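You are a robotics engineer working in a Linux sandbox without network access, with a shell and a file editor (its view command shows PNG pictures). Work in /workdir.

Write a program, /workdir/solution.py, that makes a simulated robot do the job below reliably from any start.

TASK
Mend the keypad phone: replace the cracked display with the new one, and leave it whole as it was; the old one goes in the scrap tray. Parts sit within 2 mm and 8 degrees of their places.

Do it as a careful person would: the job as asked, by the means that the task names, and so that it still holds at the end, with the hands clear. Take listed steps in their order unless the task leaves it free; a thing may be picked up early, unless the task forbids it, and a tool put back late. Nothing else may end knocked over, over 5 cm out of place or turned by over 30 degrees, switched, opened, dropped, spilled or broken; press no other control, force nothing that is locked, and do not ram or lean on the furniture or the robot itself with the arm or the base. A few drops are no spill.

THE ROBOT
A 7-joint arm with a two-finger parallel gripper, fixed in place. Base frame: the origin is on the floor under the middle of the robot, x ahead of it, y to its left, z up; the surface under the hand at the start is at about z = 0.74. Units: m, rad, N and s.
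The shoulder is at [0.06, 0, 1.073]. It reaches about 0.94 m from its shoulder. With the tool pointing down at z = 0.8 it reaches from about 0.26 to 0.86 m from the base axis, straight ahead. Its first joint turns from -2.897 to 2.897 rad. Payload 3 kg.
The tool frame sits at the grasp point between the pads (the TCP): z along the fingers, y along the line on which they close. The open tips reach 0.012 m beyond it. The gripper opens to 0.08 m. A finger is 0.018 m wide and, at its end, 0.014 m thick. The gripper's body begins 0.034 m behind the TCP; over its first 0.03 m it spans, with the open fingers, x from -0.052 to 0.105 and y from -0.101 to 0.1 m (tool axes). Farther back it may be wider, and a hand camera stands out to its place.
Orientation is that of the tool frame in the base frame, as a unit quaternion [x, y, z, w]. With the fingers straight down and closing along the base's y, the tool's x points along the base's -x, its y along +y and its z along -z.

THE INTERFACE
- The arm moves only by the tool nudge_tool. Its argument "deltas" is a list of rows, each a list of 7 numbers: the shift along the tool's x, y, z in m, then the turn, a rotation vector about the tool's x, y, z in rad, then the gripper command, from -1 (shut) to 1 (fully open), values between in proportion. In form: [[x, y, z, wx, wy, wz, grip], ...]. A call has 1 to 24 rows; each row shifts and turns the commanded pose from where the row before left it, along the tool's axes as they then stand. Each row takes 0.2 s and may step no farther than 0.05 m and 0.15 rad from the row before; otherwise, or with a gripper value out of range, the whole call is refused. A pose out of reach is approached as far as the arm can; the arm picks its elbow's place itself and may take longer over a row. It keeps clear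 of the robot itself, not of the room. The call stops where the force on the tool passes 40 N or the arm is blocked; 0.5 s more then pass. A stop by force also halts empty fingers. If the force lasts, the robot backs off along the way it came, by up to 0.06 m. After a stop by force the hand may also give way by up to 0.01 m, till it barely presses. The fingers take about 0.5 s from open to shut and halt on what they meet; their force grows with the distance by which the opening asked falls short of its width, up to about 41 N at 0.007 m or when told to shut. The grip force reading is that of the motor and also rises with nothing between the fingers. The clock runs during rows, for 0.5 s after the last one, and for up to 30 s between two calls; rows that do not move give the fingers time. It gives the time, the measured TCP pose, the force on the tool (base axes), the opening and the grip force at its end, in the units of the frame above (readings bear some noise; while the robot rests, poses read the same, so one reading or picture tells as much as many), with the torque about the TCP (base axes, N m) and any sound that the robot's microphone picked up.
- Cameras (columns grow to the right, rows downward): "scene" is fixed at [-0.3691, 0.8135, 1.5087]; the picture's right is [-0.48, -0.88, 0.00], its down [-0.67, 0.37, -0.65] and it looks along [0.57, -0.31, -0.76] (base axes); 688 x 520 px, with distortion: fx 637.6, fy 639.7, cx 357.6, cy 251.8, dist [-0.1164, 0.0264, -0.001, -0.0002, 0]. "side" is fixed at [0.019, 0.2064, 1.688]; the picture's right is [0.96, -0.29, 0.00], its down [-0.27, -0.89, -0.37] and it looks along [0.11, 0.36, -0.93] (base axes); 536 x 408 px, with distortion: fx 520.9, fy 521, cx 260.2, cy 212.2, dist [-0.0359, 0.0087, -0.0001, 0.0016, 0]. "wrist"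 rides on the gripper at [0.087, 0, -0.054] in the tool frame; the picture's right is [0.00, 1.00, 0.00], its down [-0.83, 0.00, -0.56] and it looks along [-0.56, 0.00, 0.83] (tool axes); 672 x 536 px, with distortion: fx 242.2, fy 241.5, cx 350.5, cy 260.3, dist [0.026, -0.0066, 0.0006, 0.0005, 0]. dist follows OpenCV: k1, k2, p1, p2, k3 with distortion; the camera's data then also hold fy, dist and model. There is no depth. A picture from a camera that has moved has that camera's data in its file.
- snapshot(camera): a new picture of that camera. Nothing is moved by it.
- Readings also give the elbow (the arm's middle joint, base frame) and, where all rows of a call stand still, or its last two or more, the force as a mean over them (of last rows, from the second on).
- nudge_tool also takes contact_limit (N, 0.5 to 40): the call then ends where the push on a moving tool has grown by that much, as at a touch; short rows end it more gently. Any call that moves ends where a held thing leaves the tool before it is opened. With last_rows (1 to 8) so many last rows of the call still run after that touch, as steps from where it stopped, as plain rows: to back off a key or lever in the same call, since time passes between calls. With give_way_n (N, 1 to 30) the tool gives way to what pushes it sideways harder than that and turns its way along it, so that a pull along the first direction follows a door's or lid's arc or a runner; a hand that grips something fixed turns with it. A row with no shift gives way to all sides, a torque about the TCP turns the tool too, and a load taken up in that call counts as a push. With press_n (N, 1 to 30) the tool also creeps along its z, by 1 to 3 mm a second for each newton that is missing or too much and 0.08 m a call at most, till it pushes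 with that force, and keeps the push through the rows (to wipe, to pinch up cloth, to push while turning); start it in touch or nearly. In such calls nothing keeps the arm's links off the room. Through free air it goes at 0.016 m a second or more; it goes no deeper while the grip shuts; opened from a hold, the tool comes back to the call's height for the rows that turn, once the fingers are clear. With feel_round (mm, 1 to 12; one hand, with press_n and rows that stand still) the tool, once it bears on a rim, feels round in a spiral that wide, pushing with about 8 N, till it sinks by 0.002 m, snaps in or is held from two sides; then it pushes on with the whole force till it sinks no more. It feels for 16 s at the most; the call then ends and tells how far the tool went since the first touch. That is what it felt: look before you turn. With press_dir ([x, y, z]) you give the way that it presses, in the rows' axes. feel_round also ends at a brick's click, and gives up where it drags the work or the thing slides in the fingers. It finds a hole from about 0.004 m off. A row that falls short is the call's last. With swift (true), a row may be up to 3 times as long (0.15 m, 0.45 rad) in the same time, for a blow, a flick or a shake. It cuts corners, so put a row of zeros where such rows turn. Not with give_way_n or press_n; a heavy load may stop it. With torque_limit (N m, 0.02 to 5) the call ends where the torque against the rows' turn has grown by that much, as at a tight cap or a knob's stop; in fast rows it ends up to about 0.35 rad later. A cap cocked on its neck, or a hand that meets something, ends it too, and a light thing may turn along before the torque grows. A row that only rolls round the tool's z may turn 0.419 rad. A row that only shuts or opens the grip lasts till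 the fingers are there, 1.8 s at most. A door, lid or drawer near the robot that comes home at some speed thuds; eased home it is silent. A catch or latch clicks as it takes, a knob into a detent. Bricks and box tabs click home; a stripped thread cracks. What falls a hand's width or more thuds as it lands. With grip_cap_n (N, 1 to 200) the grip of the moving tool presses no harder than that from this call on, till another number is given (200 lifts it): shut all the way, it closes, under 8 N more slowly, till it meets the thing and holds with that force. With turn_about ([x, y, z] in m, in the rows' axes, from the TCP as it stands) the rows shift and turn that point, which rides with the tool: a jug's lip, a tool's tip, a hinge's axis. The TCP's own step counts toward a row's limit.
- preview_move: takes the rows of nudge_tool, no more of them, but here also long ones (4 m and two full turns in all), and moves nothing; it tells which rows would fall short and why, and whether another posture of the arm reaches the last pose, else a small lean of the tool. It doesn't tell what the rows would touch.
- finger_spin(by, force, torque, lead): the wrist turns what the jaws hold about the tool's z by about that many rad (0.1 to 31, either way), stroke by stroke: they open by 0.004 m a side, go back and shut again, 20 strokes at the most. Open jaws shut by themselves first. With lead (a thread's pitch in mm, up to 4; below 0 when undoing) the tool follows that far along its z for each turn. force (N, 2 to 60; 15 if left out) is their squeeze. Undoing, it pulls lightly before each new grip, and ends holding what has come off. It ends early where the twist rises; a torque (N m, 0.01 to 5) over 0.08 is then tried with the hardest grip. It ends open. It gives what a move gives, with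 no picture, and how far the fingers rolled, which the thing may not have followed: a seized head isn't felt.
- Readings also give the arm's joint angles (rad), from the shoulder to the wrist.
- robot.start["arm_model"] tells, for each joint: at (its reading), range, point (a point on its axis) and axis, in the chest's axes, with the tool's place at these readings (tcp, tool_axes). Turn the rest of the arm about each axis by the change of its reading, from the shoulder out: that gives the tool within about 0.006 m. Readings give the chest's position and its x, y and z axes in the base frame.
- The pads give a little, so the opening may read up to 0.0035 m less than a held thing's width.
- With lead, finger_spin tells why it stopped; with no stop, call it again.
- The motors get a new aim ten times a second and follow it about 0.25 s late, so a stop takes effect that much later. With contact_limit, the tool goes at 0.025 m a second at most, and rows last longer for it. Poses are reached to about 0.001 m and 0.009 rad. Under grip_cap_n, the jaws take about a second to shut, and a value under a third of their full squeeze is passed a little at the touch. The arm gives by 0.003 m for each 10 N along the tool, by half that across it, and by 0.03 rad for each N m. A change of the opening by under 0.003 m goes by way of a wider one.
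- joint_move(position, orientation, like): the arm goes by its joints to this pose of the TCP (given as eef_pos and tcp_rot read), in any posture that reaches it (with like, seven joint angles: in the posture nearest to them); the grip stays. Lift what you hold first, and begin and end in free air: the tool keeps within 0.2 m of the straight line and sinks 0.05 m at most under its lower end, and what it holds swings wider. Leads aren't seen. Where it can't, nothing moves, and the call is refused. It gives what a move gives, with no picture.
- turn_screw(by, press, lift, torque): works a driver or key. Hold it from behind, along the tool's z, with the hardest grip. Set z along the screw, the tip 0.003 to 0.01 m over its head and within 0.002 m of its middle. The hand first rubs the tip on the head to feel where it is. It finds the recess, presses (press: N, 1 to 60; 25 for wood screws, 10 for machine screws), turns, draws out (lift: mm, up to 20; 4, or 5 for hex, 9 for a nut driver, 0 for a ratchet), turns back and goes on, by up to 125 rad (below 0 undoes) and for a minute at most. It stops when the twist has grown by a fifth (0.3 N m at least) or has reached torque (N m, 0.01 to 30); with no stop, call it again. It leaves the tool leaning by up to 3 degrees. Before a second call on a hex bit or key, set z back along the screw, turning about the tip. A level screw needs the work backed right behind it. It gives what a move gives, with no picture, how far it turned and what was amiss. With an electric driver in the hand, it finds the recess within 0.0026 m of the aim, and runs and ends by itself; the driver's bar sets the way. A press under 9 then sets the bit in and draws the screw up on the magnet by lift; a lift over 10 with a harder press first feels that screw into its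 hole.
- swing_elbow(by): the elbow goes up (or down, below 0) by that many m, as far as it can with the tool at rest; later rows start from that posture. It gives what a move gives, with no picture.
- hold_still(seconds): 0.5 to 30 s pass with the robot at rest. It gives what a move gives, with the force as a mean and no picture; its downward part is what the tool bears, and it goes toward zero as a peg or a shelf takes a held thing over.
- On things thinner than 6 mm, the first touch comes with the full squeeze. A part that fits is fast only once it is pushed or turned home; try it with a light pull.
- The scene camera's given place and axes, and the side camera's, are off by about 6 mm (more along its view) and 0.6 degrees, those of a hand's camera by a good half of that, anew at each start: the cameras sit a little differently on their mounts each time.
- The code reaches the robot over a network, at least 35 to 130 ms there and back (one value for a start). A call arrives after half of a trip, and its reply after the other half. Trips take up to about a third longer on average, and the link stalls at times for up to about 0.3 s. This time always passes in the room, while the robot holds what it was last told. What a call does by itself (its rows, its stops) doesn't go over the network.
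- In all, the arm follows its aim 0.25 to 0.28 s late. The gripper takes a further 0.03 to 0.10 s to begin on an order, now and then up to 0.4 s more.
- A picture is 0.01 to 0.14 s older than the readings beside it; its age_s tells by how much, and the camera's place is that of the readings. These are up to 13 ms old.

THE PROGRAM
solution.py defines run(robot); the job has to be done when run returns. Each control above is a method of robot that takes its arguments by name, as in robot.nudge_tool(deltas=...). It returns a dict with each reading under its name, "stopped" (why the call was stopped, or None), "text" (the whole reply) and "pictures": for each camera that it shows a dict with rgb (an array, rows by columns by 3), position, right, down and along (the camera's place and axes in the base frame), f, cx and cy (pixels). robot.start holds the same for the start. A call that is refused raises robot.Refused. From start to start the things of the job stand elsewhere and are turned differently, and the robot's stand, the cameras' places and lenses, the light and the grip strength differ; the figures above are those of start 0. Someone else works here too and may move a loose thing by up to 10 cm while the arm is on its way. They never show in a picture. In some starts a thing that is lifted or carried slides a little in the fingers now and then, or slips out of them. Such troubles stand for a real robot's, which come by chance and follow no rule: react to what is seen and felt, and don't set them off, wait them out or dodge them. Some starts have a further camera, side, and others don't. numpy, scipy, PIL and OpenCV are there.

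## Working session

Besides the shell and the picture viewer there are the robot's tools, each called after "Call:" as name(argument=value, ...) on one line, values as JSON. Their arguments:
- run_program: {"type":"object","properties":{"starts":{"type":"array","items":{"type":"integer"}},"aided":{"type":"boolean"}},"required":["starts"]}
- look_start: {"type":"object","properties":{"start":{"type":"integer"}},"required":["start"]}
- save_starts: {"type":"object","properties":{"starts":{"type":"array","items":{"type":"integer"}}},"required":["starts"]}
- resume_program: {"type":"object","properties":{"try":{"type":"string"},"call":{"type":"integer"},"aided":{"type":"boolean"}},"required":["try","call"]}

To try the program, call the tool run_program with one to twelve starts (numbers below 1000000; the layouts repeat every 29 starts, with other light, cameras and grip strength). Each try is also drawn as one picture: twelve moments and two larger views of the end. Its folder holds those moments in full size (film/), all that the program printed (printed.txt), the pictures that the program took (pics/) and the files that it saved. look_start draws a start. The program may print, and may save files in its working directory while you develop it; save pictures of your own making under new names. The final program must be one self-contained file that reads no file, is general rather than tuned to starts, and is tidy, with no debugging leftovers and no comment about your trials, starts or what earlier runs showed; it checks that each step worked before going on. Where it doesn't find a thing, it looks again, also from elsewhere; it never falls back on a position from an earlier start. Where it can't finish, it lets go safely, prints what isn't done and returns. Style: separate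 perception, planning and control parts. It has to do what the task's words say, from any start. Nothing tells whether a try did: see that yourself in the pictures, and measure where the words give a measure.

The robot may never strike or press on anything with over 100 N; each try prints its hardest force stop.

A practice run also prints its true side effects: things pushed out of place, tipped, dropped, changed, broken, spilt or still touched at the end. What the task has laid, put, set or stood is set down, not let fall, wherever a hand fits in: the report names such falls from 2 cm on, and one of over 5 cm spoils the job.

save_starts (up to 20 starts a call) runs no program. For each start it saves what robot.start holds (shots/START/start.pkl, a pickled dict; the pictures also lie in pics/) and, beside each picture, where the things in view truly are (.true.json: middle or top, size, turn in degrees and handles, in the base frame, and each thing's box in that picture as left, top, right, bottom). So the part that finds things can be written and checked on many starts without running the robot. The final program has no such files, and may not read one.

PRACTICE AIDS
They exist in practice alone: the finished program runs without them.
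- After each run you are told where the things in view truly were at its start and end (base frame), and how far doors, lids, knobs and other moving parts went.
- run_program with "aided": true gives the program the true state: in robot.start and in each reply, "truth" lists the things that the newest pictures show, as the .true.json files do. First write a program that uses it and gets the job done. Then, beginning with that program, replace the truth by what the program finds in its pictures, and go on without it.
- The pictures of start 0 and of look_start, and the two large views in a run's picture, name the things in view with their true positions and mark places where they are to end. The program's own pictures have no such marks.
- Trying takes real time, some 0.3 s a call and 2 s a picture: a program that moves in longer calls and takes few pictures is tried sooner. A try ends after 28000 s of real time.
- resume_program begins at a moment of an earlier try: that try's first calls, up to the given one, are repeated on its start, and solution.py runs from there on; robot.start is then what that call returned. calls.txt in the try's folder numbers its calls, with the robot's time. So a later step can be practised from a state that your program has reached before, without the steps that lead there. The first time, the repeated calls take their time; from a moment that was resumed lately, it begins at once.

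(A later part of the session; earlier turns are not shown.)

```bash
cd /workdir && cat src/i_job.py harness.py
```

```text
# -------------------------------------------------------------------- the job

class Job:
    """Takes the phone apart, scraps the old display and builds the phone up again, looking after each step."""

    def __init__(self, robot):
        self.robot, self.arm, self.vision = robot, Arm(robot), Vision(robot.start)
        self.hand = Hand(self.arm)
        self.phone = self.rest = self.tray = None
        self.pictures = []
        self.places = {}
        self.riding = dict(RIDERS)
        self.scrapped, self.fumbles = False, 0
        self.arm.latches = PARTS['cover'].latches

    @property
    def table(self):
        return self.rest[2, 3]

    # Looking

    def snapshot(self, camera='wrist'):
        shot = self.robot.snapshot(camera=camera)['pictures'][camera]
        return self.vision.picture(camera, shot, self.arm.reading)

    def look_from(self, views):
        self.pictures = []
        for view in views:
            self.hand.travel(view)
            self.pictures.append(self.snapshot())
        return self.pictures

    def glimpses(self):
        """Pictures of the room: those of the start, then new ones from other places."""
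        start = self.robot.start
        yield [self.vision.picture(camera, shot, start) for camera, shot in start['pictures'].items()]
        for view in search_views():
            with suppress(Mishap):
                self.hand.travel(view, lambda _: view[2, 3], contact_limit=8)
            yield [self.snapshot(camera) for camera in start['pictures']]

    def find_bench(self):
        self.arm.raise_elbow()
        for pictures in self.glimpses():
            score, rough = max((find_phone(picture) for picture in pictures), key=lambda found: found[0])
            if score < 0.45:
                continue
            height = max(1.0, self.arm.aim[2, 3])
            self.hand.travel(first_view(rough), lambda _: height)
            picture = self.snapshot()
            rough = self.vision.place_phone(picture, rough)
            if rough is not None and self.measure_bench(picture, rough):
                self.places = {name: self.phone for name in PARTS if name != 'new display'}
                return
        raise Stuck('the phone is not to be seen')

    def measure_bench(self, picture, rough):
        """Finds the exact poses of the phone and the work rest: by sight, and their height by touch."""
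        pictures = [picture] + self.look_from(calibration_views(rough, self.vision.mount.pose))
        pictures += self.look_from(overviews(rough)[0])
        found = self.vision.calibrate(pictures, rough, 0.005)
        if found is None:
            return False
        phone, rest = found
        table = self.hand.feel(rest @ PARTS['frame'].aside @ pose(PARTS['frame'].middle)) - REST_TOP
        if abs(table + BOARD_TOP - phone[2, 3]) < 0.002:
            phone, rest = self.vision.calibrate(pictures, at_height(phone, table + BOARD_TOP), 0) or found
        self.phone = self.arm.phone = phone
        self.rest = at_height(rest, phone[2, 3] - BOARD_TOP)
        return True

    def surveys(self):
        """Takes one set of pictures of the whole bench after another."""
        for views in overviews(self.phone):
            yield self.look_from(views)

    def spot_tray(self):
        """Tells whether the pictures of the whole bench show the tray, and notes where."""
        for body in self.vision.candidates('tray', self.pictures, [at_height(self.phone, self.table)], BENCH):
            if body.match > 0.5:
                self.tray = level(*body.pose[:2, 3], self.table, yaw_of(body.pose))
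                return True
        return False

    def tray_is_below(self):
        """Looks from over the tray; tells whether it still stands there."""
        body = self.vision.locate('tray', [self.snapshot()], self.tray)
        return body.match > 0.45 and np.linalg.norm(body.pose[:2, 3] - self.tray[:2, 3]) < 0.008

    def find_tray(self):
        if self.tray is not None:
            self.hand.travel(tray_view(self.tray))
            if self.tray_is_below():
                return
        if not any(self.spot_tray() for _ in self.surveys()):
            raise Stuck('the scrap tray is not to be seen')

    def middle_of(self, name):
        return apply(self.places[name], PARTS[name].middle)

    def guesses(self, name, planes, bounds):
        """Where the pictures just taken show the part; places that other parts have come last."""
        part = PARTS[name]
        others = [self.middle_of(other) for other in self.places if other != name]
        poses = [body.pose for body in self.vision.candidates(part.shape, self.pictures, planes, bounds)][:3]
        return sorted(poses, key=lambda T: any(np.linalg.norm(apply(T, part.middle) - p) < 0.008 for p in others))

    def guesses_on_bench(self, name):
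        heights = self.table + np.array([0.003, PEDESTAL_TOP, 0.022, BOARD_TOP + 0.002]) - PARTS[name].middle[2]
        return self.guesses(name, [at_height(self.phone, height) for height in heights], BENCH)

    def guesses_near(self, name, point):
        heights = self.table + np.arange(0.002, 0.042, 0.004) - PARTS[name].middle[2]
        return self.guesses(name, [level(*point[:2], height, 0) for height in heights], NEARBY)

    def spot(self, name, guess):
        """Tells whether the close pictures just taken show the part near this pose, and notes where."""
        part, small = PARTS[name], name in RIDERS.values()
        body = self.vision.locate(part.shape, self.pictures, guess)
        if body.match < (0.85 if small else 0.72) or body.seen < 0.3:
            return False
        if part is DISPLAY and (crack_level(self.pictures, body.pose) > 7.5) != (name == 'old display'):
            return False
        backwards = small and abs(yaw_of(inverse(self.phone) @ body.pose)) > np.pi / 2
        self.places[name] = body.pose @ about(part.middle, (0, 0, np.pi * backwards))
        return True

    def inspect(self, name, guess):
        self.look_from(close_views(PARTS[name], guess))
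        return self.spot(name, guess)

    def look_round(self, name, guess):
        """Looks closely for the part at this pose and, failing that, all round it."""
        return self.inspect(name, guess) or any(
            self.inspect(name, other) for other in self.guesses_near(name, apply(guess, PARTS[name].middle)))

    def find(self, name):
        if name in self.places and self.look_round(name, self.places[name]):
            return
        for _ in self.surveys():
            if any(self.look_round(name, guess) for guess in self.guesses_on_bench(name)):
                return
        raise Stuck(f'the {name} is not to be seen')

    def look_at_held(self):
        """Measures how the part sits in the fingers."""
        picture = self.snapshot()
        body = self.vision.locate_held(self.hand.part.shape, picture, self.hand.hold)
        if body.match < 0.5:
            raise Mishap('it does not show between the fingers')
        self.hand.hold = inverse(picture.tool) @ body.pose

    def is_near(self, name, T, shift, height, turn):
        moved, turned = PARTS[name].offset(T, self.places[name])
        return np.abs(moved[:2]).max() < shift and abs(moved[2]) < height and np.linalg.norm(turned) < turn

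    def is_home(self, name):
        part, T = PARTS[name], self.places[name]
        if name in RIDERS.values():
            return self.is_near(name, self.phone, part.play, 0.8 * MM, 3.5 * DEG)
        down = 0 < part.latches <= self.arm.latches or part.corners(T)[:, 2].max() < self.phone[2, 3] + 1.15 * MM
        return down and self.is_near(name, self.phone, part.play, 1.2 * MM, 2 * DEG)

    # Steps

    def take(self, name):
        """Lifts a part from where it was just seen, and tells whether it is held as it has to be. One that
        lies too awkwardly for that is moved to the work rest instead."""
        part, T, spot = PARTS[name], self.places[name], self.rest @ PARTS[name].aside
        flat = part.resting(T, self.table)
        if flat is not None:
            T = self.vision.locate_flat(part.shape, self.pictures, flat)
        usual = [(T @ part.grip, part.width)] * 2 if part.is_handy(T, self.phone) else []
        grips = usual + rescue_grips(part, T, spot, self.phone)
        if not grips:
            raise Stuck(f'there is no room for the hand where the {name} lies')
        choice = self.fumbles % len(grips)
        self.fumbles += 1
        self.hand.grasp(part, T, *grips[choice], spare=0 if choice < len(usual) else 0.4 * (part.top - part.middle)[2])
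        self.fumbles = 0
        self.hand.lift()
        if part.latches:
            self.arm.latches = min(self.arm.latches, part.latches - 1)
        if choice >= len(usual):
            self.leave(name, self.hand.lay_on(spot))
            return False
        self.look_at_held()
        return True

    def leave(self, name, T):
        """Notes where a part that was let go at this pose should now lie."""
        part = PARTS[name]
        self.places[name] = part.lying(T, min(part.lowest(T), self.phone[2, 3] + part.middle[2]))
        if name in self.riding:
            self.places[self.riding[name]] = self.places[name]

    def mind_rider(self, name):
        """Puts aside the small part that this one carries, if it has left its pocket; tells whether it had."""
        rider, T = self.riding.get(name), self.places[name]
        if rider is None:
            return False
        if (self.spot(rider, T) or self.inspect(rider, T)) and self.is_near(rider, T, 0.003, 0.002, 20 * DEG):
            return False
        del self.riding[name]
        self.carry_out(self.set_aside, rider)
        return True

    def set_aside(self, name):
        spot = self.rest @ PARTS[name].aside
        self.find(name)
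        if self.is_near(name, spot, 0.01, 0.002, 10 * DEG):
            self.mind_rider(name)
            return True
        if self.take(name):
            self.leave(name, self.hand.lay_on(spot))
        return False

    def scrap(self, name):
        part, hand = PARTS[name], self.hand
        self.find_tray()
        self.find(name)
        if in_tray(self.tray, self.middle_of(name), 0.012) and self.middle_of(name)[2] < self.table + 0.01:
            return True
        if self.take(name):
            hand.hover(over_tray(self.tray, part, hand.hold, self.phone))
            if not self.tray_is_below():
                raise Mishap('the scrap tray has left its place')
            self.leave(name, hand.lay(over_tray(self.tray, part, hand.hold, self.phone)))
        return False

    def install(self, name):
        part, hand = PARTS[name], self.hand
        self.find(name)
        if self.is_home(name):
            return True
        if self.mind_rider(name) or not self.take(name):
            return False
        for side in (1, -1):
            hand.descend(raised(self.phone @ inverse(hand.hold), 0.01), 3)
            self.look_at_held()
            if part.finger_room(hand.hold) < -0.5 * MM:
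                raise Mishap('it sits too high in the fingers to be seated')
            if hand.tuck(self.phone, side):
                self.leave(name, hand.release())
                return False
            hand.lift()
        raise Mishap('it does not go into its seat')

    def install_rider(self, name):
        """Lays a small part over its pocket and, if it does not drop in, slides it in."""
        part = PARTS[name]
        self.find(name)
        if not self.is_near(name, self.phone, 0.6 * part.length, 0.0045, 60 * DEG):
            if self.take(name):
                self.leave(name, self.hand.lay_on(self.phone))
            return False
        if not self.is_home(name):
            down = self.hand.rub_in(part, self.places[name], self.phone)
            self.leave(name, self.phone)
            if not (down and self.inspect(name, self.phone) and self.is_near(name, self.phone, 0.0013, 0.0013, 0.09)):
                return False
        self.riding.update({carrier: rider for carrier, rider in RIDERS.items() if rider == name})
        return True

    def make_fast(self, name):
        if self.arm.latches >= PARTS[name].latches:
            return True
        self.hand.press_home(PARTS[name], self.phone)
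        if name in RIDERS:
            self.carry_out(self.install_rider, RIDERS[name])
        return False

    def recover(self, name):
        """Empties the hand after a mishap."""
        if self.hand.part is not None:
            self.leave(name, self.hand.put_down(self.rest @ PARTS[name].aside))
        self.hand.withdraw()
        self.arm.open(0.05)

    def carry_out(self, step, name, tries=10):
        """Repeats a step till its own look finds it done."""
        self.fumbles = 0
        for _ in range(tries):
            try:
                if step(name):
                    return
            except Mishap as mishap:
                print(f'The {name}: {mishap}; trying again.')
                self.recover(name)
        raise Stuck(f'the {name} cannot be brought to its place')

    def open_up(self):
        for name in ('cover', 'keypad', 'frame'):
            self.carry_out(self.set_aside, name)

    def build_up(self):
        self.carry_out(self.install, 'new display')
        for carrier in ('frame', 'keypad'):
            self.carry_out(self.install, carrier)
            self.carry_out(self.install_rider, RIDERS[carrier])
        self.carry_out(self.make_fast, 'frame', tries=3)
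        self.carry_out(self.install, 'cover', tries=6)
        self.carry_out(self.make_fast, 'cover', tries=3)
        self.carry_out(self.install_rider, 'rocker')

    def mend(self):
        self.find_bench()
        self.places.update({'new display': guess for guess in self.guesses_on_bench('new display')[:1]})
        self.spot_tray()
        self.open_up()
        self.carry_out(self.scrap, 'old display')
        self.scrapped = True
        for _ in range(2):
            try:
                return self.build_up()
            except Stuck as trouble:
                print(f'Opening the phone again: {trouble}.')
                self.open_up()
        self.build_up()

    def undone(self):
        """What is left to do, going by where the parts were last seen."""
        left = [] if self.scrapped else ['scrap the old display']
        left += [f'fit the {name}' for name in PARTS
                 if name != 'old display' and not (name in self.places and self.is_home(name))]
        return left + (['latch the phone'] if self.arm.latches < PARTS['cover'].latches else [])

    def stand_back(self):
        """Puts down what is still held and takes the hand clear of the bench."""
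        if self.phone is not None:
            if self.hand.part is not None:
                self.hand.put_down(self.rest @ self.hand.part.aside)
            self.hand.withdraw()
            with suppress(Mishap):
                self.hand.travel(first_view(self.phone))


def run(robot):
    job = Job(robot)
    try:
        job.mend()
        print('The phone is mended.')
    except (Stuck, Mishap, robot.Refused) as trouble:
        print(f'Giving up: {trouble}. Not done: {", ".join(job.undone())}.')
    job.stand_back()
import glob,pickle,sys,time,traceback,os
for f in sorted(glob.glob(os.environ.get('SRC','/workdir/src')+'/[a-z]_*.py')): exec(compile(open(f).read(),f,'exec'))
np.set_printoptions(suppress=True,linewidth=200,precision=2)
def show(T): return np.r_[T[:3,3]*1000,turn_of(T)/DEG]
class Recorder:
    def __init__(s,robot,verbose=False):
        s.r=robot; s.start=robot.start; s.Refused=robot.Refused; s.last=robot.start; s.log=[]; s.tag=''; s.T={}; s.verbose=verbose; s.f=open('moves.txt','w',buffering=1); s.n=0; s.upd(robot.start)
    def upd(s,r):
        for t in r.get('truth') or []: s.T[t['name']]=t
    def snapshot(s,camera):
        r=s.r.snapshot(camera=camera); s.upd(r); s.n+=1
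        pic=dict(r['pictures'][camera]); pic['rgb']=cv2.imencode('.png',np.asarray(pic['rgb']))[1]
        s.log.append(dict(tag=s.tag,n=s.n,cam=camera,pic=pic,state={k:v for k,v in s.last.items() if k not in('pictures','truth','text')},truth=r.get('truth')))
        return r
    def __getattr__(s,name):
        f=getattr(s.r,name)
        def g(**k):
            r=f(**k); s.n+=1
            if 'eef_pos' in r:
                s.last=r
                D=np.array(k.get('deltas',[[0]*7]))
                if name!='nudge_tool' or 'out of reach' in r['text']: print('      TEXT',name,s.n,[l for l in r['text'].split('\n') if not l.startswith(('time','tcp','contact','ft_','opening','grip','chest','joints allow'))][:6])
                print(s.n,s.tag[:22],len(D),'d',np.round(D[:,:3].sum(0)*1000,1),{a:b for a,b in k.items() if a!='deltas'} or '',np.array(r['eef_pos'])*1000,r['tcp_rot'],r.get('mean force',r['contact_force']),r['opening'],(r['stopped'] or '')[:60],r.get('heard') or '',file=s.f)
                if s.verbose or r.get('heard') or (r['stopped'] and 'changed by as much' not in r['stopped']): s.say(f"      #{s.n} {len(k.get('deltas',()))} { {a:b for a,b in k.items() if a!='deltas'} or ''}")
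            return r
        return g
    def say(s,tag):
        L=s.last
        print(tag,np.array(L['eef_pos'])*1000,'F',L.get('mean force',L['contact_force']),'op',L['opening'],L['gripper_force'],(L['stopped'] or '')[:150],L.get('heard') or '','t',L['time_s'])
    def truth(s,*names):
        for n in names:
            t=s.T.get(n)
            if t: print('      truth',n,(t.get('centre'),t.get('yaw'),t.get('tilt'),t.get('foot_top_z')))
    def save(s): pickle.dump(s.log,open('log.pkl','wb'))
TN={'cover':'front cover','keypad':'keypad','rocker':'menu rocker','frame':'display frame','speaker':'ear speaker','old display':'cracked display','new display':'new display'}
def offs(part,A,B):
    a,b=part.offset(A,B); return np.r_[a*1000,b/DEG]
def spy(obj,name,after=None,before=None):
    f=getattr(obj,name)
    def g(*a,**k):
        c=before(*a,**k) if before else None
        r=f(*a,**k)
        if after: after(r,c,*a,**k)
        return r
    setattr(obj,name,g)
def instrument(job,R):
    V,H,A=job.vision,job.hand,job.arm
    shape={p.shape:p for p in PARTS.values()}
    def st(kind):
        def f(name): R.tag=f'{kind} {name}'; print(f'== {kind} {name} #{R.n} t={R.last["time_s"]} pic {len(R.log)}')
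        return f
    for k in ('set_aside','scrap','install','install_rider','recover','make_fast'): spy(job,k,before=st(k))
    spy(V,'place_phone',lambda r,c,*a: print('place_phone',None if r is None else show(r)))
    spy(V,'calibrate',lambda r,c,*a: print('calibrate',r and [show(T) for T in r],'mount',show(inverse(V.mount.given)@V.mount.pose),'digits',len(V.shapes['keypad'])))
    def loc(r,c,sh,pics,guess):
        p=shape.get(sh)
        if p is None: print('   locate',sh,show(r.pose),'m %.2f'%r.match); return
        o=offs(p,job.phone,r.pose); home=np.abs(o[:3]).max()<6
        print('   locate',sh,'vs phone' if home else 'vs guess',o if home else offs(p,guess,r.pose),'m %.2f s %.2f'%(r.match,r.seen),'' if home else np.r_[r.middle*1000,yaw_of(r.pose)/DEG,tilt_of(r.pose)/DEG], 'crack %.1f'%crack_level(pics,r.pose) if sh=='display' else '')
    spy(V,'locate',loc)
    spy(job,'spot',lambda r,c,name,g: R.truth(TN[name]))
    spy(H,'feel',lambda r,c,*a: print('feel',r*1000))
    spy(V,'locate_held',lambda r,c,sh,p,hold: print('   held',sh,'vs prior',offs(shape[sh],p.tool@hold,r.pose),'m %.2f'%r.match,'op',A.opening,'room %.2f'%(1000*shape[sh].finger_room(inverse(p.tool)@r.pose))))
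    spy(V,'candidates',lambda r,c,sh,*a: print('   candidates',sh,[(round(float(b.match),2),np.round(b.middle*1000).astype(int).tolist(),round(yaw_of(b.pose)/DEG),round(tilt_of(b.pose)/DEG)) for b in r[:4]]))
    spy(H,'grasp',lambda r,c,part,T,grip,w,**k: R.say(f'   grasp #{R.n} miss {show(inverse(grip)@A.pose)}'),lambda part,T,grip,w,**k: (w!=part.width or tilt_of(T)>0.05) and print('   grip',w,'part',show(T),'tool',show(grip@DOWN)))
    spy(H,'rub_in',lambda r,c,*a: print('   rub',f'#{R.n}'))
    spy(H,'slide',lambda r,c,*a,**k: print('      slide',offs(H.part,job.phone,H.held_pose) if H.part else show(inverse(job.phone)@A.pose@DOWN),'F',A.force))
    spy(H,'tuck',lambda r,c,*a: print('   tuck',a[1],r,f'#{R.n}'))
    spy(H,'lay',lambda r,c,goal: print('   lay',show(r),'miss',show(inverse(goal)@r@inverse(H.hold)),f'#{R.n}'))
def dropper(job,R,chance,only=None,span=(0.05,0.95)):
    rng=np.random.default_rng(int(abs(sum(R.start['joint angles']))*1e4)+int(os.environ.get('SEED',0))); done=set(); A=job.arm; send=A.send
    def f(rows,**k):
        lat=np.linalg.norm(np.sum(rows,0)[:2])
        if job.hand.part is not None and lat>0.06 and R.tag not in done and 'recover' not in R.tag:
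            done.add(R.tag)
            if rng.random()<chance and (only is None or any(o in R.tag for o in only)):
                d=np.cumsum(np.linalg.norm(np.array(rows)[:,:2],axis=1)); i=int(np.searchsorted(d,rng.uniform(*span)*d[-1]))
                op=(job.hand.width+0.008)/0.04-1
                D=[list(map(float,r))+[-1.0] for r in rows[:i]]+[list(map(float,r))+[op] for r in rows[i:i+1]]+[[0.]*6+[op]]*2+[[0.]*6+[-1.]]*3
                A.reading=R.nudge_tool(deltas=D); A.reading['stopped']='dropped by the test'
                print('   DROP',R.tag,f'#{R.n}',apply(inverse(job.phone),apply(job.hand.held_pose,job.hand.part.middle))*1000); return False
        return send(rows,**k)
    A.send=f
def dev_run(robot,body=None,quiet=True,drop=None):
    out=sys.stdout
    if quiet: sys.stdout=open('dev.txt','w',buffering=1)
    R=Recorder(robot); job=Job(R); instrument(job,R); t=time.time()
    if drop: dropper(job,R,*drop)
    try:
        try:
            (body or Job.mend)(job); print('MENDED')
        except (Stuck,Mishap,robot.Refused) as e: print('NOT DONE',repr(e),job.undone())
        job.stand_back()
    except Exception: traceback.print_exc(file=sys.stdout)
    finally:
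        R.save(); pickle.dump(dict(phone=job.phone,rest=job.rest,tray=job.tray,places=job.places,mount=job.vision.mount.pose,given=job.vision.mount.given,shapes=job.vision.shapes),open('state.pkl','wb'))
        print('calls',R.n,'pics',len(R.log),'sim',R.last['time_s'],'real %.0f'%(time.time()-t))
        if quiet: sys.stdout=out; print(''.join(open('dev.txt').readlines()[-2:])[-200:])
def resume_run(robot,run,body,quiet=True):
    d=f'/workdir/runs/{run}'; st=pickle.load(open(d+'/state.pkl','rb'))
    S=pickle.load(open(f'/workdir/shots/{int(d.split("start")[1])%29}/start.pkl','rb'))
    class Rb:
        def __init__(s): s.start=dict(robot.start,pictures=S['pictures']); s.Refused=robot.Refused
        def __getattr__(s,n): return getattr(robot,n)
    def go(job):
        V=job.vision; V.mount.given=st['given']; V.mount.pose=st['mount']; V.shapes['keypad']=st['shapes']['keypad']
        job.phone,job.rest,job.tray=st['phone'],st['rest'],st['tray']; job.R=job.robot
        body(job,st)
    dev_run(Rb(),go,quiet)
```

```bash
cd /workdir && cat head.txt src/a_geom.py src/b_models.py src/f_plan.py
```

```text
"""Replaces the cracked display of a keypad phone.

The cover, the keypad and the display frame are laid on the work rest, the old display goes into the
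scrap tray, and the phone is built up again round the new one. Every part is found with the hand's
camera before it is taken, seated by feel, and looked at again before the next step begins.
"""
import re
from contextlib import suppress

import cv2
import numpy as np
from scipy.ndimage import gaussian_filter1d
from scipy.spatial.transform import Rotation

MM = 1e-3
DEG = np.pi / 180


# ------------------------------------------------------------------ geometry

def pose(shift=(0, 0, 0), turn=(0, 0, 0)):
    """A 4 x 4 transform from a shift and a rotation vector."""
    T = np.eye(4)
    T[:3, :3] = cv2.Rodrigues(np.array(turn, float))[0]
    T[:3, 3] = shift
    return T


def level(x, y, z, yaw):
    return pose((x, y, z), (0, 0, yaw))


def about(point, turn):
    """A rotation about a point."""
    return pose(point, turn) @ pose(-np.asarray(point, float))


def inverse(T):
    return np.linalg.inv(T)


def apply(T, points):
    return np.asarray(points) @ T[:3, :3].T + T[:3, 3]


def turn_of(T):
    return Rotation.from_matrix(T[:3, :3]).as_rotvec()


def yaw_of(T):
    return np.arctan2(T[1, 0] - T[0, 1], T[0, 0] + T[1, 1])


def tilt_of(T):
    return np.arccos(np.clip(T[2, 2], -1, 1))


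def wrap(angle):
    return (angle + np.pi) % (2 * np.pi) - np.pi


def step_between(A, B):
    """The shift and the turn, in A's axes, that lead from pose A to pose B."""
    D = inverse(A) @ B
    return np.r_[D[:3, 3], turn_of(D)]


def gap(A, B):
    """The distance and the angle between two poses."""
    return np.linalg.norm(step_between(A, B).reshape(2, 3), axis=1)


def blend(A, B, share):
    """The pose that lies this share of the way from A to B."""
    return A @ pose(*np.split(share * step_between(A, B), 2))


def line(A, B, step, turn):
    """Poses after A, up to B, that are no more than this step and this turn apart."""
    shift, spin = gap(A, B)
    count = int(max(1, np.ceil(shift / step), np.ceil(spin / turn)))
    return [blend(A, B, (i + 1) / count) for i in range(count)]


# -------------------------------------------------- perception: shape models
# Sizes are in mm. The phone's parts are all drawn in the phone's frame (origin
# on the middle of the board, y towards the display), so a part that sits in
# its place has the phone's pose.

BRIGHT, DARK, ANY = (1, 1, 1), (-1, -1, -1), (0, 0, 0)
RED, GREEN, BLUE = (2, -1, -1), (-1, 2, -1), (-1, 0, 1)
YELLOW, ORANGE = (1, 1, -2), (1, -0.2, -1.6)


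def edge_points(xy, outward, top, foot, hue):
    """Rows of x, y, top, foot, outward normal, and the hue that the inside has more of."""
    hue = np.array(hue, float) / max(np.linalg.norm(hue), 1e-9)
    n = len(xy)
    return np.c_[xy * MM, np.full(n, top * MM), np.full(n, foot * MM), outward, np.tile(hue, (n, 1))]


def slab(x0, x1, y0, y1, top, foot, hue, corner=1.0, pitch=2.0, sides='NESW', hole=False):
    """The outline of a block (or of a hole), less its corners."""
    rows = []
    xs = np.linspace(x0 + corner, x1 - corner, max(2, round((x1 - x0 - 2 * corner) / pitch) + 1))
    ys = np.linspace(y0 + corner, y1 - corner, max(2, round((y1 - y0 - 2 * corner) / pitch) + 1))
    lines = dict(N=(xs, y1, (0, 1)), S=(xs, y0, (0, -1)), E=(x1, ys, (1, 0)), W=(x0, ys, (-1, 0)))
    for side in sides:
        x, y, normal = lines[side]
        xy = np.stack(np.broadcast_arrays(x, y), 1)
        rows.append(edge_points(xy, np.tile(normal, (len(xy), 1)) * (-1 if hole else 1), top, foot, hue))
    return np.vstack(rows)


EDGES = dict(
    cover=[
        slab(-25, 25, -58, 58, 7.3, 1.8, RED, corner=8, pitch=3),
        slab(-16.4, 16.4, 4.6, 41.4, 8, 7.4, RED, corner=2, pitch=3, hole=True),
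        slab(-18.7, 18.7, -51.2, -4.9, 8, 7.8, RED, corner=2, pitch=3, hole=True)],
    keypad=[
        slab(-17.8, -11.1, -17.3, -5.8, 8.4, 6.5, GREEN, corner=1.5, pitch=1.5, sides='NEW'),
        slab(11.1, 17.8, -17.3, -5.8, 8.4, 6.5, RED, corner=1.5, pitch=1.5, sides='NEW'),
        slab(-17.8, 17.8, -50.2, -19.5, 8.4, 5.3, DARK, corner=2, sides='S'),
        slab(-20, 20, -51.6, -3, 5.2, 0.8, ANY, corner=2, sides='S')],
    rocker=[
        slab(-7.4, 7.4, -17.4, -5.7, 9.9, 9.9, BRIGHT, corner=2.5, pitch=1.5),
        slab(-3.3, 3.3, -13.8, -9.2, 9.9, 9.9, DARK, corner=1, pitch=1)],
    frame=[
        slab(-19.7, 19.7, -1.2, 44.7, 5.2, 5.2, ANY, corner=1.5, sides='ESW'),
        slab(-19.7, -11, -1.2, 44.7, 5.2, 5.2, ANY, corner=1.5, sides='N'),
        slab(11, 19.7, -1.2, 44.7, 5.2, 5.2, ANY, corner=1.5, sides='N'),
        slab(-16.45, 16.45, 1.5, 41.3, 5.2, 5.2, ANY, corner=1.5, hole=True),
        slab(-7, 7, -5.15, -1.2, 1, 0.8, ANY, sides='S', pitch=1)],
    speaker=[
        slab(-5.7, 5.7, 46.8, 52.1, 6.4, 6.4, (1.3, 1, 0.2), pitch=1)],
    display=[
        slab(-18, 18, 0.5, 42.5, 4.2, 0.3, ANY, corner=1.5, pitch=3),
        slab(-16.3, 16.3, 5.4, 41, 4.2, 4.2, DARK, corner=1.5),
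        slab(-9.9, 9.9, 1.1, 4.1, 4.2, 4.2, ORANGE, pitch=1.5)],
    rest=[
        slab(-75, 75, -130, 130, 4, 4, BLUE, corner=4, pitch=8)],
    tray=[
        slab(-54.7, 54.7, -49.7, 49.7, 22, 3, YELLOW, corner=10, pitch=5)],
)


# ------------------------------------------------------------------ planning

DOWN = np.array([[0, -1, 0, 0], [-1, 0, 0, 0], [0, 0, -1, 0], [0, 0, 0, 1.0]])
SHOULDER = np.array([0.06, 0.0, 1.073])
WRIST_REACH = 0.708
FINGERTIP = 12.35 * MM
LOOK_HEIGHT = BOARD + 0.045
HULL = np.array([(x, side * y, z) for x, y in ((-0.052, 0.04), (-0.035, 0.101), (0.035, 0.101), (0.105, 0.03))
                 for side in (-1, 1) for z in (-0.034, -0.1)])

# The leaflet that leans behind the phone and the wall at the bench's end: a point and a normal, in the phone's frame.
FENCES = np.array([[(0, 0.122, -BOARD_TOP), (0, -0.81, 0.59)], [(0.318, 0, 0), (-1, 0, 0)]])


class Part:
    """How a part is held and seated; sizes in mm, in the phone's frame.

    box: width, length, y of the middle, foot, top. grip: y of the fingers, height of their tips, height
    of what stands under them at the seat. aside: where its middle is laid on the work rest. tuck: points
    to the corner that goes in first, and tells how far from its place that corner is lowered. play: how
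    far off it may look in its seat. latches: for a part that fits over its seat and latches, how many
    latches of the phone then hold. bar: for a part with a window, y, width and fingertip height at which
    a bar of it can be pinched.
    """

    def __init__(self, shape, box, grip, aside, tuck=(0, 0), squeeze=20, press=6, play=1.2, latches=0, bar=None):
        self.shape, self.squeeze, self.press, self.play, self.latches = shape, squeeze, press, play * MM, latches
        self.tuck = np.array([*tuck, 0]) * MM
        self.width, self.length = box[0] * MM, box[1] * MM
        self.middle, self.top = (np.array([0, box[2], z]) * MM for z in box[3:])
        self.grip = pose((0, grip[0] * MM, grip[1] * MM + FINGERTIP)) @ DOWN
        self.rib = grip[2] * MM
        self.spans = np.array([(box[2], box[0], box[3] + 1.6), bar or (box[2], box[1], box[3] + 1.6)]) * MM
        self.aside = pose(np.multiply(aside, (MM, MM, 1)) - self.middle)

    def corner_at(self, sx, sy):
        return self.middle + (sx * self.width / 2, sy * self.length / 2, 0)

    def corners(self, T):
        return apply(T, [self.corner_at(sx, sy) for sx in (-1, 1) for sy in (-1, 1)])

    def lowest(self, T):
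        return self.corners(T)[:, 2].min()

    def offset(self, A, B):
        """The shift of the middle and the turn that lead from pose A to pose B, in A's axes."""
        D = inverse(A) @ B
        return apply(D, self.middle) - self.middle, turn_of(D)

    def lying(self, T, height):
        """The pose laid flat, with the part's foot at this height."""
        return level(*apply(T, self.middle)[:2], height, yaw_of(T)) @ pose(-self.middle)

    def resting(self, T, table):
        """A seen pose laid flat on the surface of the bench that it all but lies on; None if there is none."""
        foot = apply(T, self.middle)[2]
        tops = table + np.array([0, REST_TOP, PEDESTAL_TOP, BOARD_TOP])
        nearest = min(np.r_[tops, tops + self.middle[2]], key=lambda height: abs(height - foot))
        return self.lying(T, nearest) if abs(nearest - foot) < 1.1 * MM and tilt_of(T) < 2.5 * DEG else None

    def is_handy(self, T, phone):
        """Whether the part, lying so, can be taken by its usual grip."""
        grip = T @ self.grip
        reachable = lean_needed(grip[:3, 3]) < 0.05 and abs(heading_of(grip) - 0.8) < 2.7
        return tilt_of(T) < 10 * DEG and reachable and has_room(phone, grip)

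    def finger_room(self, hold):
        """How far the fingertips stay over the phone when the part, held so, is in its seat."""
        tips = [(x, side * self.width / 2, FINGERTIP) for x in (-0.008, 0.008) for side in (-1, 1)]
        return apply(inverse(hold), tips)[:, 2].min() - self.rib


DISPLAY = Part('display', (36, 42, 21.5, 0, 4.2), (21.5, 1.85, 1.2), (-40, 15, PEDESTAL_TOP), (1.5, 1.5))
PARTS = {
    'cover': Part('cover', (50, 116, 0, 0, 8), (0, 1.55, 0), (35, 55, PEDESTAL_TOP), (1, 1), 35, 12,
                  latches=2, bar=(-0.15, 9.5, 3)),
    'keypad': Part('keypad', (40, 48.8, -27.5, 0, 8.4), (-27.5, 2.85, 1.8), (-40, 92, PEDESTAL_TOP), (1.5, -0.6)),
    'rocker': Part('rocker', (14.8, 11.7, -11.5, 5, 9.5), (-11.5, 6.6, 8.4), (35, -60, PEDESTAL_TOP),
                   squeeze=10, play=0.9),
    'frame': Part('frame', (39.4, 46, 22, 0, 5.2), (22, 1.55, 0), (0, -95, REST_TOP), (1.5, 1.5), press=12,
                  latches=1, bar=(0.15, 2.7, 2.2)),
    'speaker': Part('speaker', (16, 8, 49.5, 2, 6.1), (55.5, 3.6, 1.9), (-40, -60, PEDESTAL_TOP),
                    squeeze=10, play=0.6),
    'old display': DISPLAY,
    'new display': DISPLAY,
}
RIDERS = {'keypad': 'rocker', 'frame': 'speaker'}


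def raised(T, by):
    return pose((0, 0, by)) @ T


def at_height(T, z):
    return raised(T, z - T[2, 3])


def bearing(position):
    return np.arctan2(position[1] - SHOULDER[1], position[0] - SHOULDER[0])


def heading_of(tool):
    """Where the hand's camera points, counted from the way to the robot, within the wrist's range."""
    return wrap(np.arctan2(tool[1, 0], tool[0, 0]) - bearing(tool[:3, 3]) - 1.25 * np.pi) + 0.25 * np.pi


def tool_at(position, heading, lean=0.0):
    """The tool pointing down with this heading, its wrist leant towards the robot."""
    return level(*position, bearing(position)) @ pose(turn=(0, -lean, 0)) @ level(0, 0, 0, heading - np.pi / 2) @ DOWN


def lean_needed(position):
    """The least lean at which the arm reaches this position."""
    out, up = np.linalg.norm(position[:2] - SHOULDER[:2]), position[2] - SHOULDER[2]
    for lean in np.arange(0, 0.7, 0.01):
        s, c = np.sin(lean), np.cos(lean)
        if np.hypot(out - 0.207 * s - 0.088 * c, up + 0.207 * c - 0.088 * s) <= WRIST_REACH:
            break
    return lean


def within_reach(tool, limit=0.775):
    out = tool[:2, 3] - SHOULDER[:2]
    return pose((*out * min(0.0, limit / np.linalg.norm(out) - 1), 0)) @ tool


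def fenced(phone, tool):
    """The tool's pose, shifted as far as it takes to keep the gripper's body inside the fences."""
    hull = apply(inverse(phone) @ tool, HULL)
    shift = sum(normal * max(0, ((point - hull) @ normal).max()) for point, normal in FENCES)
    return pose(phone[:3, :3] @ shift) @ tool


def has_room(phone, tool):
    return np.allclose(fenced(phone, tool), tool)


def carry_height(phone, part, T):
    """How high the foot of a part at this pose is carried: just over the phone, and lower beside it."""
    x = part.corners(inverse(phone) @ T)[:, 0]
    beside = max(0, x.min() - 0.05, -x.max() - 0.05)
    return phone[2, 3] + max(0.015 - 0.7 * beside, -0.003)


def route(start, goal, floor, step=0.032):
    """Waypoints from start to goal that keep over the floor (a height for each pose), and turn the wrist
    within easy reach and the way it can go."""
    first, last = (at_height(T, max(T[2, 3], floor(T))) for T in (start, goal))
    inner = [tool_at(within_reach(T)[:3, 3], heading_of(T)) for T in (first, last)]
    swing = abs(heading_of(last) - heading_of(first))
    corners = [first]
    if swing > 0.7 and lean_needed(first[:3, 3]) > 0:
        corners.append(inner[0])
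    if swing > 2.5:
        corners.append(tool_at((inner[0][:3, 3] + inner[1][:3, 3]) / 2, (heading_of(first) + heading_of(last)) / 2))
    if swing > 0.7 and lean_needed(last[:3, 3]) > 0:
        corners.append(inner[1])
    points = [first] if start[2, 3] < first[2, 3] - MM else []
    for A, B in zip(corners, corners[1:] + [last]):
        points += [at_height(T, max(T[2, 3], floor(T))) for T in line(A, B, step, 0.11)]
    return points + ([goal] if goal[2, 3] < last[2, 3] else [])


def search_views():
    """Poses high over the places where a bench may stand."""
    ways = (0.8, 1.6, 0, -0.8, -1.6)
    return [tool_at(SHOULDER + (0.42 * np.cos(way), 0.42 * np.sin(way), 0.03), 0.0) for way in ways]


def first_view(phone):
    return within_reach(phone @ pose((-0.05, -0.07, 0.17)) @ DOWN)


def calibration_views(phone, eye):
    """Poses from which the camera (at `eye` on the tool) looks at the phone from many sides."""
    target, views = apply(phone, (-0.005, -0.01, 0)), []
    for heading, lean in ((-1.0, 0.35), (-0.6, 0), (0.3, 0), (0.9, 0.35), (1.5, 0), (2.2, 0), (2.3, 0.5)):
        tool = tool_at(target + (0, 0, 0.088), heading, lean)
        camera = tool @ eye
        spot = camera[:3, 3] + camera[:3, 2] * (target[2] - camera[2, 3]) / camera[2, 2]
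        views.append(within_reach(pose(target - spot) @ tool))
    return views


def overviews(phone):
    """Sets of poses that each show the whole bench."""
    sets = [[(-0.16, -0.1, 0.12, 0), (0.02, -0.1, 0.12, 0), (0.19, -0.1, 0.12, 0)],
            [(-0.12, -0.02, 0.15, -0.7), (-0.1, -0.03, 0.15, 0.7), (0.13, -0.03, 0.15, -0.7), (0.15, -0.02, 0.15, 0.7)]]
    return [[within_reach(phone @ level(*view) @ DOWN) for view in views] for views in sets]


def close_views(part, T):
    """Two poses just over a part, from which it shows between the fingers."""
    grip = T @ part.grip
    position = np.r_[grip[:2, 3], max(LOOK_HEIGHT, grip[2, 3] + 0.03)]
    if lean_needed(position) > 0:
        return [tool_at(position, np.pi + turn, lean_needed(position)) for turn in (-0.35, 0.2)]
    heading = np.clip(heading_of(grip), -1.3, 2.6)
    return [within_reach(tool_at(position, heading + turn) @ pose((-0.012, 0, 0))) for turn in (-0.5, 0.5)]


def rescue_grips(part, T, spot, phone):
    """Tool poses and widths for moving a part that lies anyhow to a spot: along either of its axes,
    with the tool as upright as it can be. The grip that needs the least sideways lean comes first."""
    middle, grips = apply(T, part.middle), []
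    lean = lean_needed(middle + (0, 0, FINGERTIP))
    down = tool_at(middle, 0.0, lean)[:3, 2]

    def awkwardness(tool):
        return max(abs(heading_of(P) - 0.6) for P in (tool, spot @ inverse(T) @ tool)) - 6 * tool[2, 0]

    for y, (place, width, height) in zip(T[:3, :2].T, part.spans):
        z = down - (down @ y) * y
        z /= np.linalg.norm(z)
        tool = pose(apply(T, (0, place, height)) + (0, 0, 0.008 * np.sin(lean)) - z * FINGERTIP)
        tool[:3, :3] = np.c_[np.cross(y, z), y, z]
        tools = [P for P in (tool, tool @ level(0, 0, 0, np.pi)) if has_room(phone, P)]
        if tools:
            grips.append((abs(down @ y), min(tools, key=awkwardness), width))
    return [grip[1:] for grip in sorted(grips, key=lambda grip: grip[0])]


def laying(part, hold, spot, most=12 * DEG):
    """The tool's pose that lays the held part on a spot as flat as a slight lean of the tool allows."""
    tool = spot @ inverse(hold)
    upright = level(*tool[:3, 3], yaw_of(tool @ DOWN)) @ DOWN
    tool = blend(upright, tool, most / max(most, tilt_of(tool @ DOWN)))
    held = part.lying(tool @ hold, part.lowest(tool @ hold))
    return pose(apply(spot, part.middle) - apply(held, part.middle)) @ tool


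def on_top(part, T):
    """The tool's pose with the fingertips on the middle of the part."""
    return level(*apply(T, part.top) + (0, 0, FINGERTIP), yaw_of(T)) @ DOWN


def ring(tool, radius, twist):
    """Poses that go once round this one, twisting to and fro, and back to it."""
    return [tool @ pose((radius * np.cos(a), radius * np.sin(a), 0), (0, 0, twist * np.sin(2 * a)))
            for a in np.arange(8) * np.pi / 4] + [tool]


def tray_view(tray):
    return within_reach(tool_at(apply(tray, (0, 0, 0.11)), 0.0))


def in_tray(tray, points, margin):
    return np.all(np.abs(apply(inverse(tray), points)[..., :2]) <= np.array([0.052, 0.047]) - margin)


def over_tray(tray, part, hold, phone):
    """The tool's pose at which the held part meets the tray's floor, leaning only if the tray is far off."""
    middle = apply(tray, (0, 0, TRAY_FLOOR + 0.016))
    inward = level(0, 0, 0, bearing(middle))[:3, 0] * -MM
    outline = np.array([(sx * x, sy * y, 0.01) for sx in (-1, 1) for sy in (-1, 1)
                        for x, y in ((0.009, part.width / 2 + 0.019), (part.length / 2, part.width / 2))])
    plans = []
    for shift in range(0, 26, 2):
        position = middle + shift * inward
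        lean = lean_needed(position)
        upright = [level(*position, yaw_of(phone) + turn) @ DOWN for turn in (0, -np.pi / 2)]
        for turned, tool in enumerate([tool_at(position, np.pi, lean)] if lean > 0 else upright):
            if shift == 0 or in_tray(tray, apply(tool, outline), 0.005):
                plans.append(((not has_room(phone, tool), lean, turned, shift), tool))
    tool = min(plans, key=lambda plan: plan[0])[1]
    return raised(tool, tray[2, 3] + TRAY_FLOOR - part.lowest(tool @ hold))


def tuck_poses(part, seat, side):
    """The part's poses for seating it: one corner low and clear of the seat's walls, pushed against
    them, laid flat, and home."""
    sx, sy, _ = np.sign(part.tuck) * (side, 1, 0)
    inward = part.tuck * (side, 1, 0) * (-1 if part.latches else 1)
    tilt = about(part.corner_at(sx, sy), (-sy * min(2, 0.12 / part.length) * DEG, sx * 2 * DEG, 0))
    clear, pushed = seat @ pose(-inward), seat @ pose(np.sign(inward) * 0.8 * MM)
    return clear @ tilt, pushed @ tilt, pushed, seat
```

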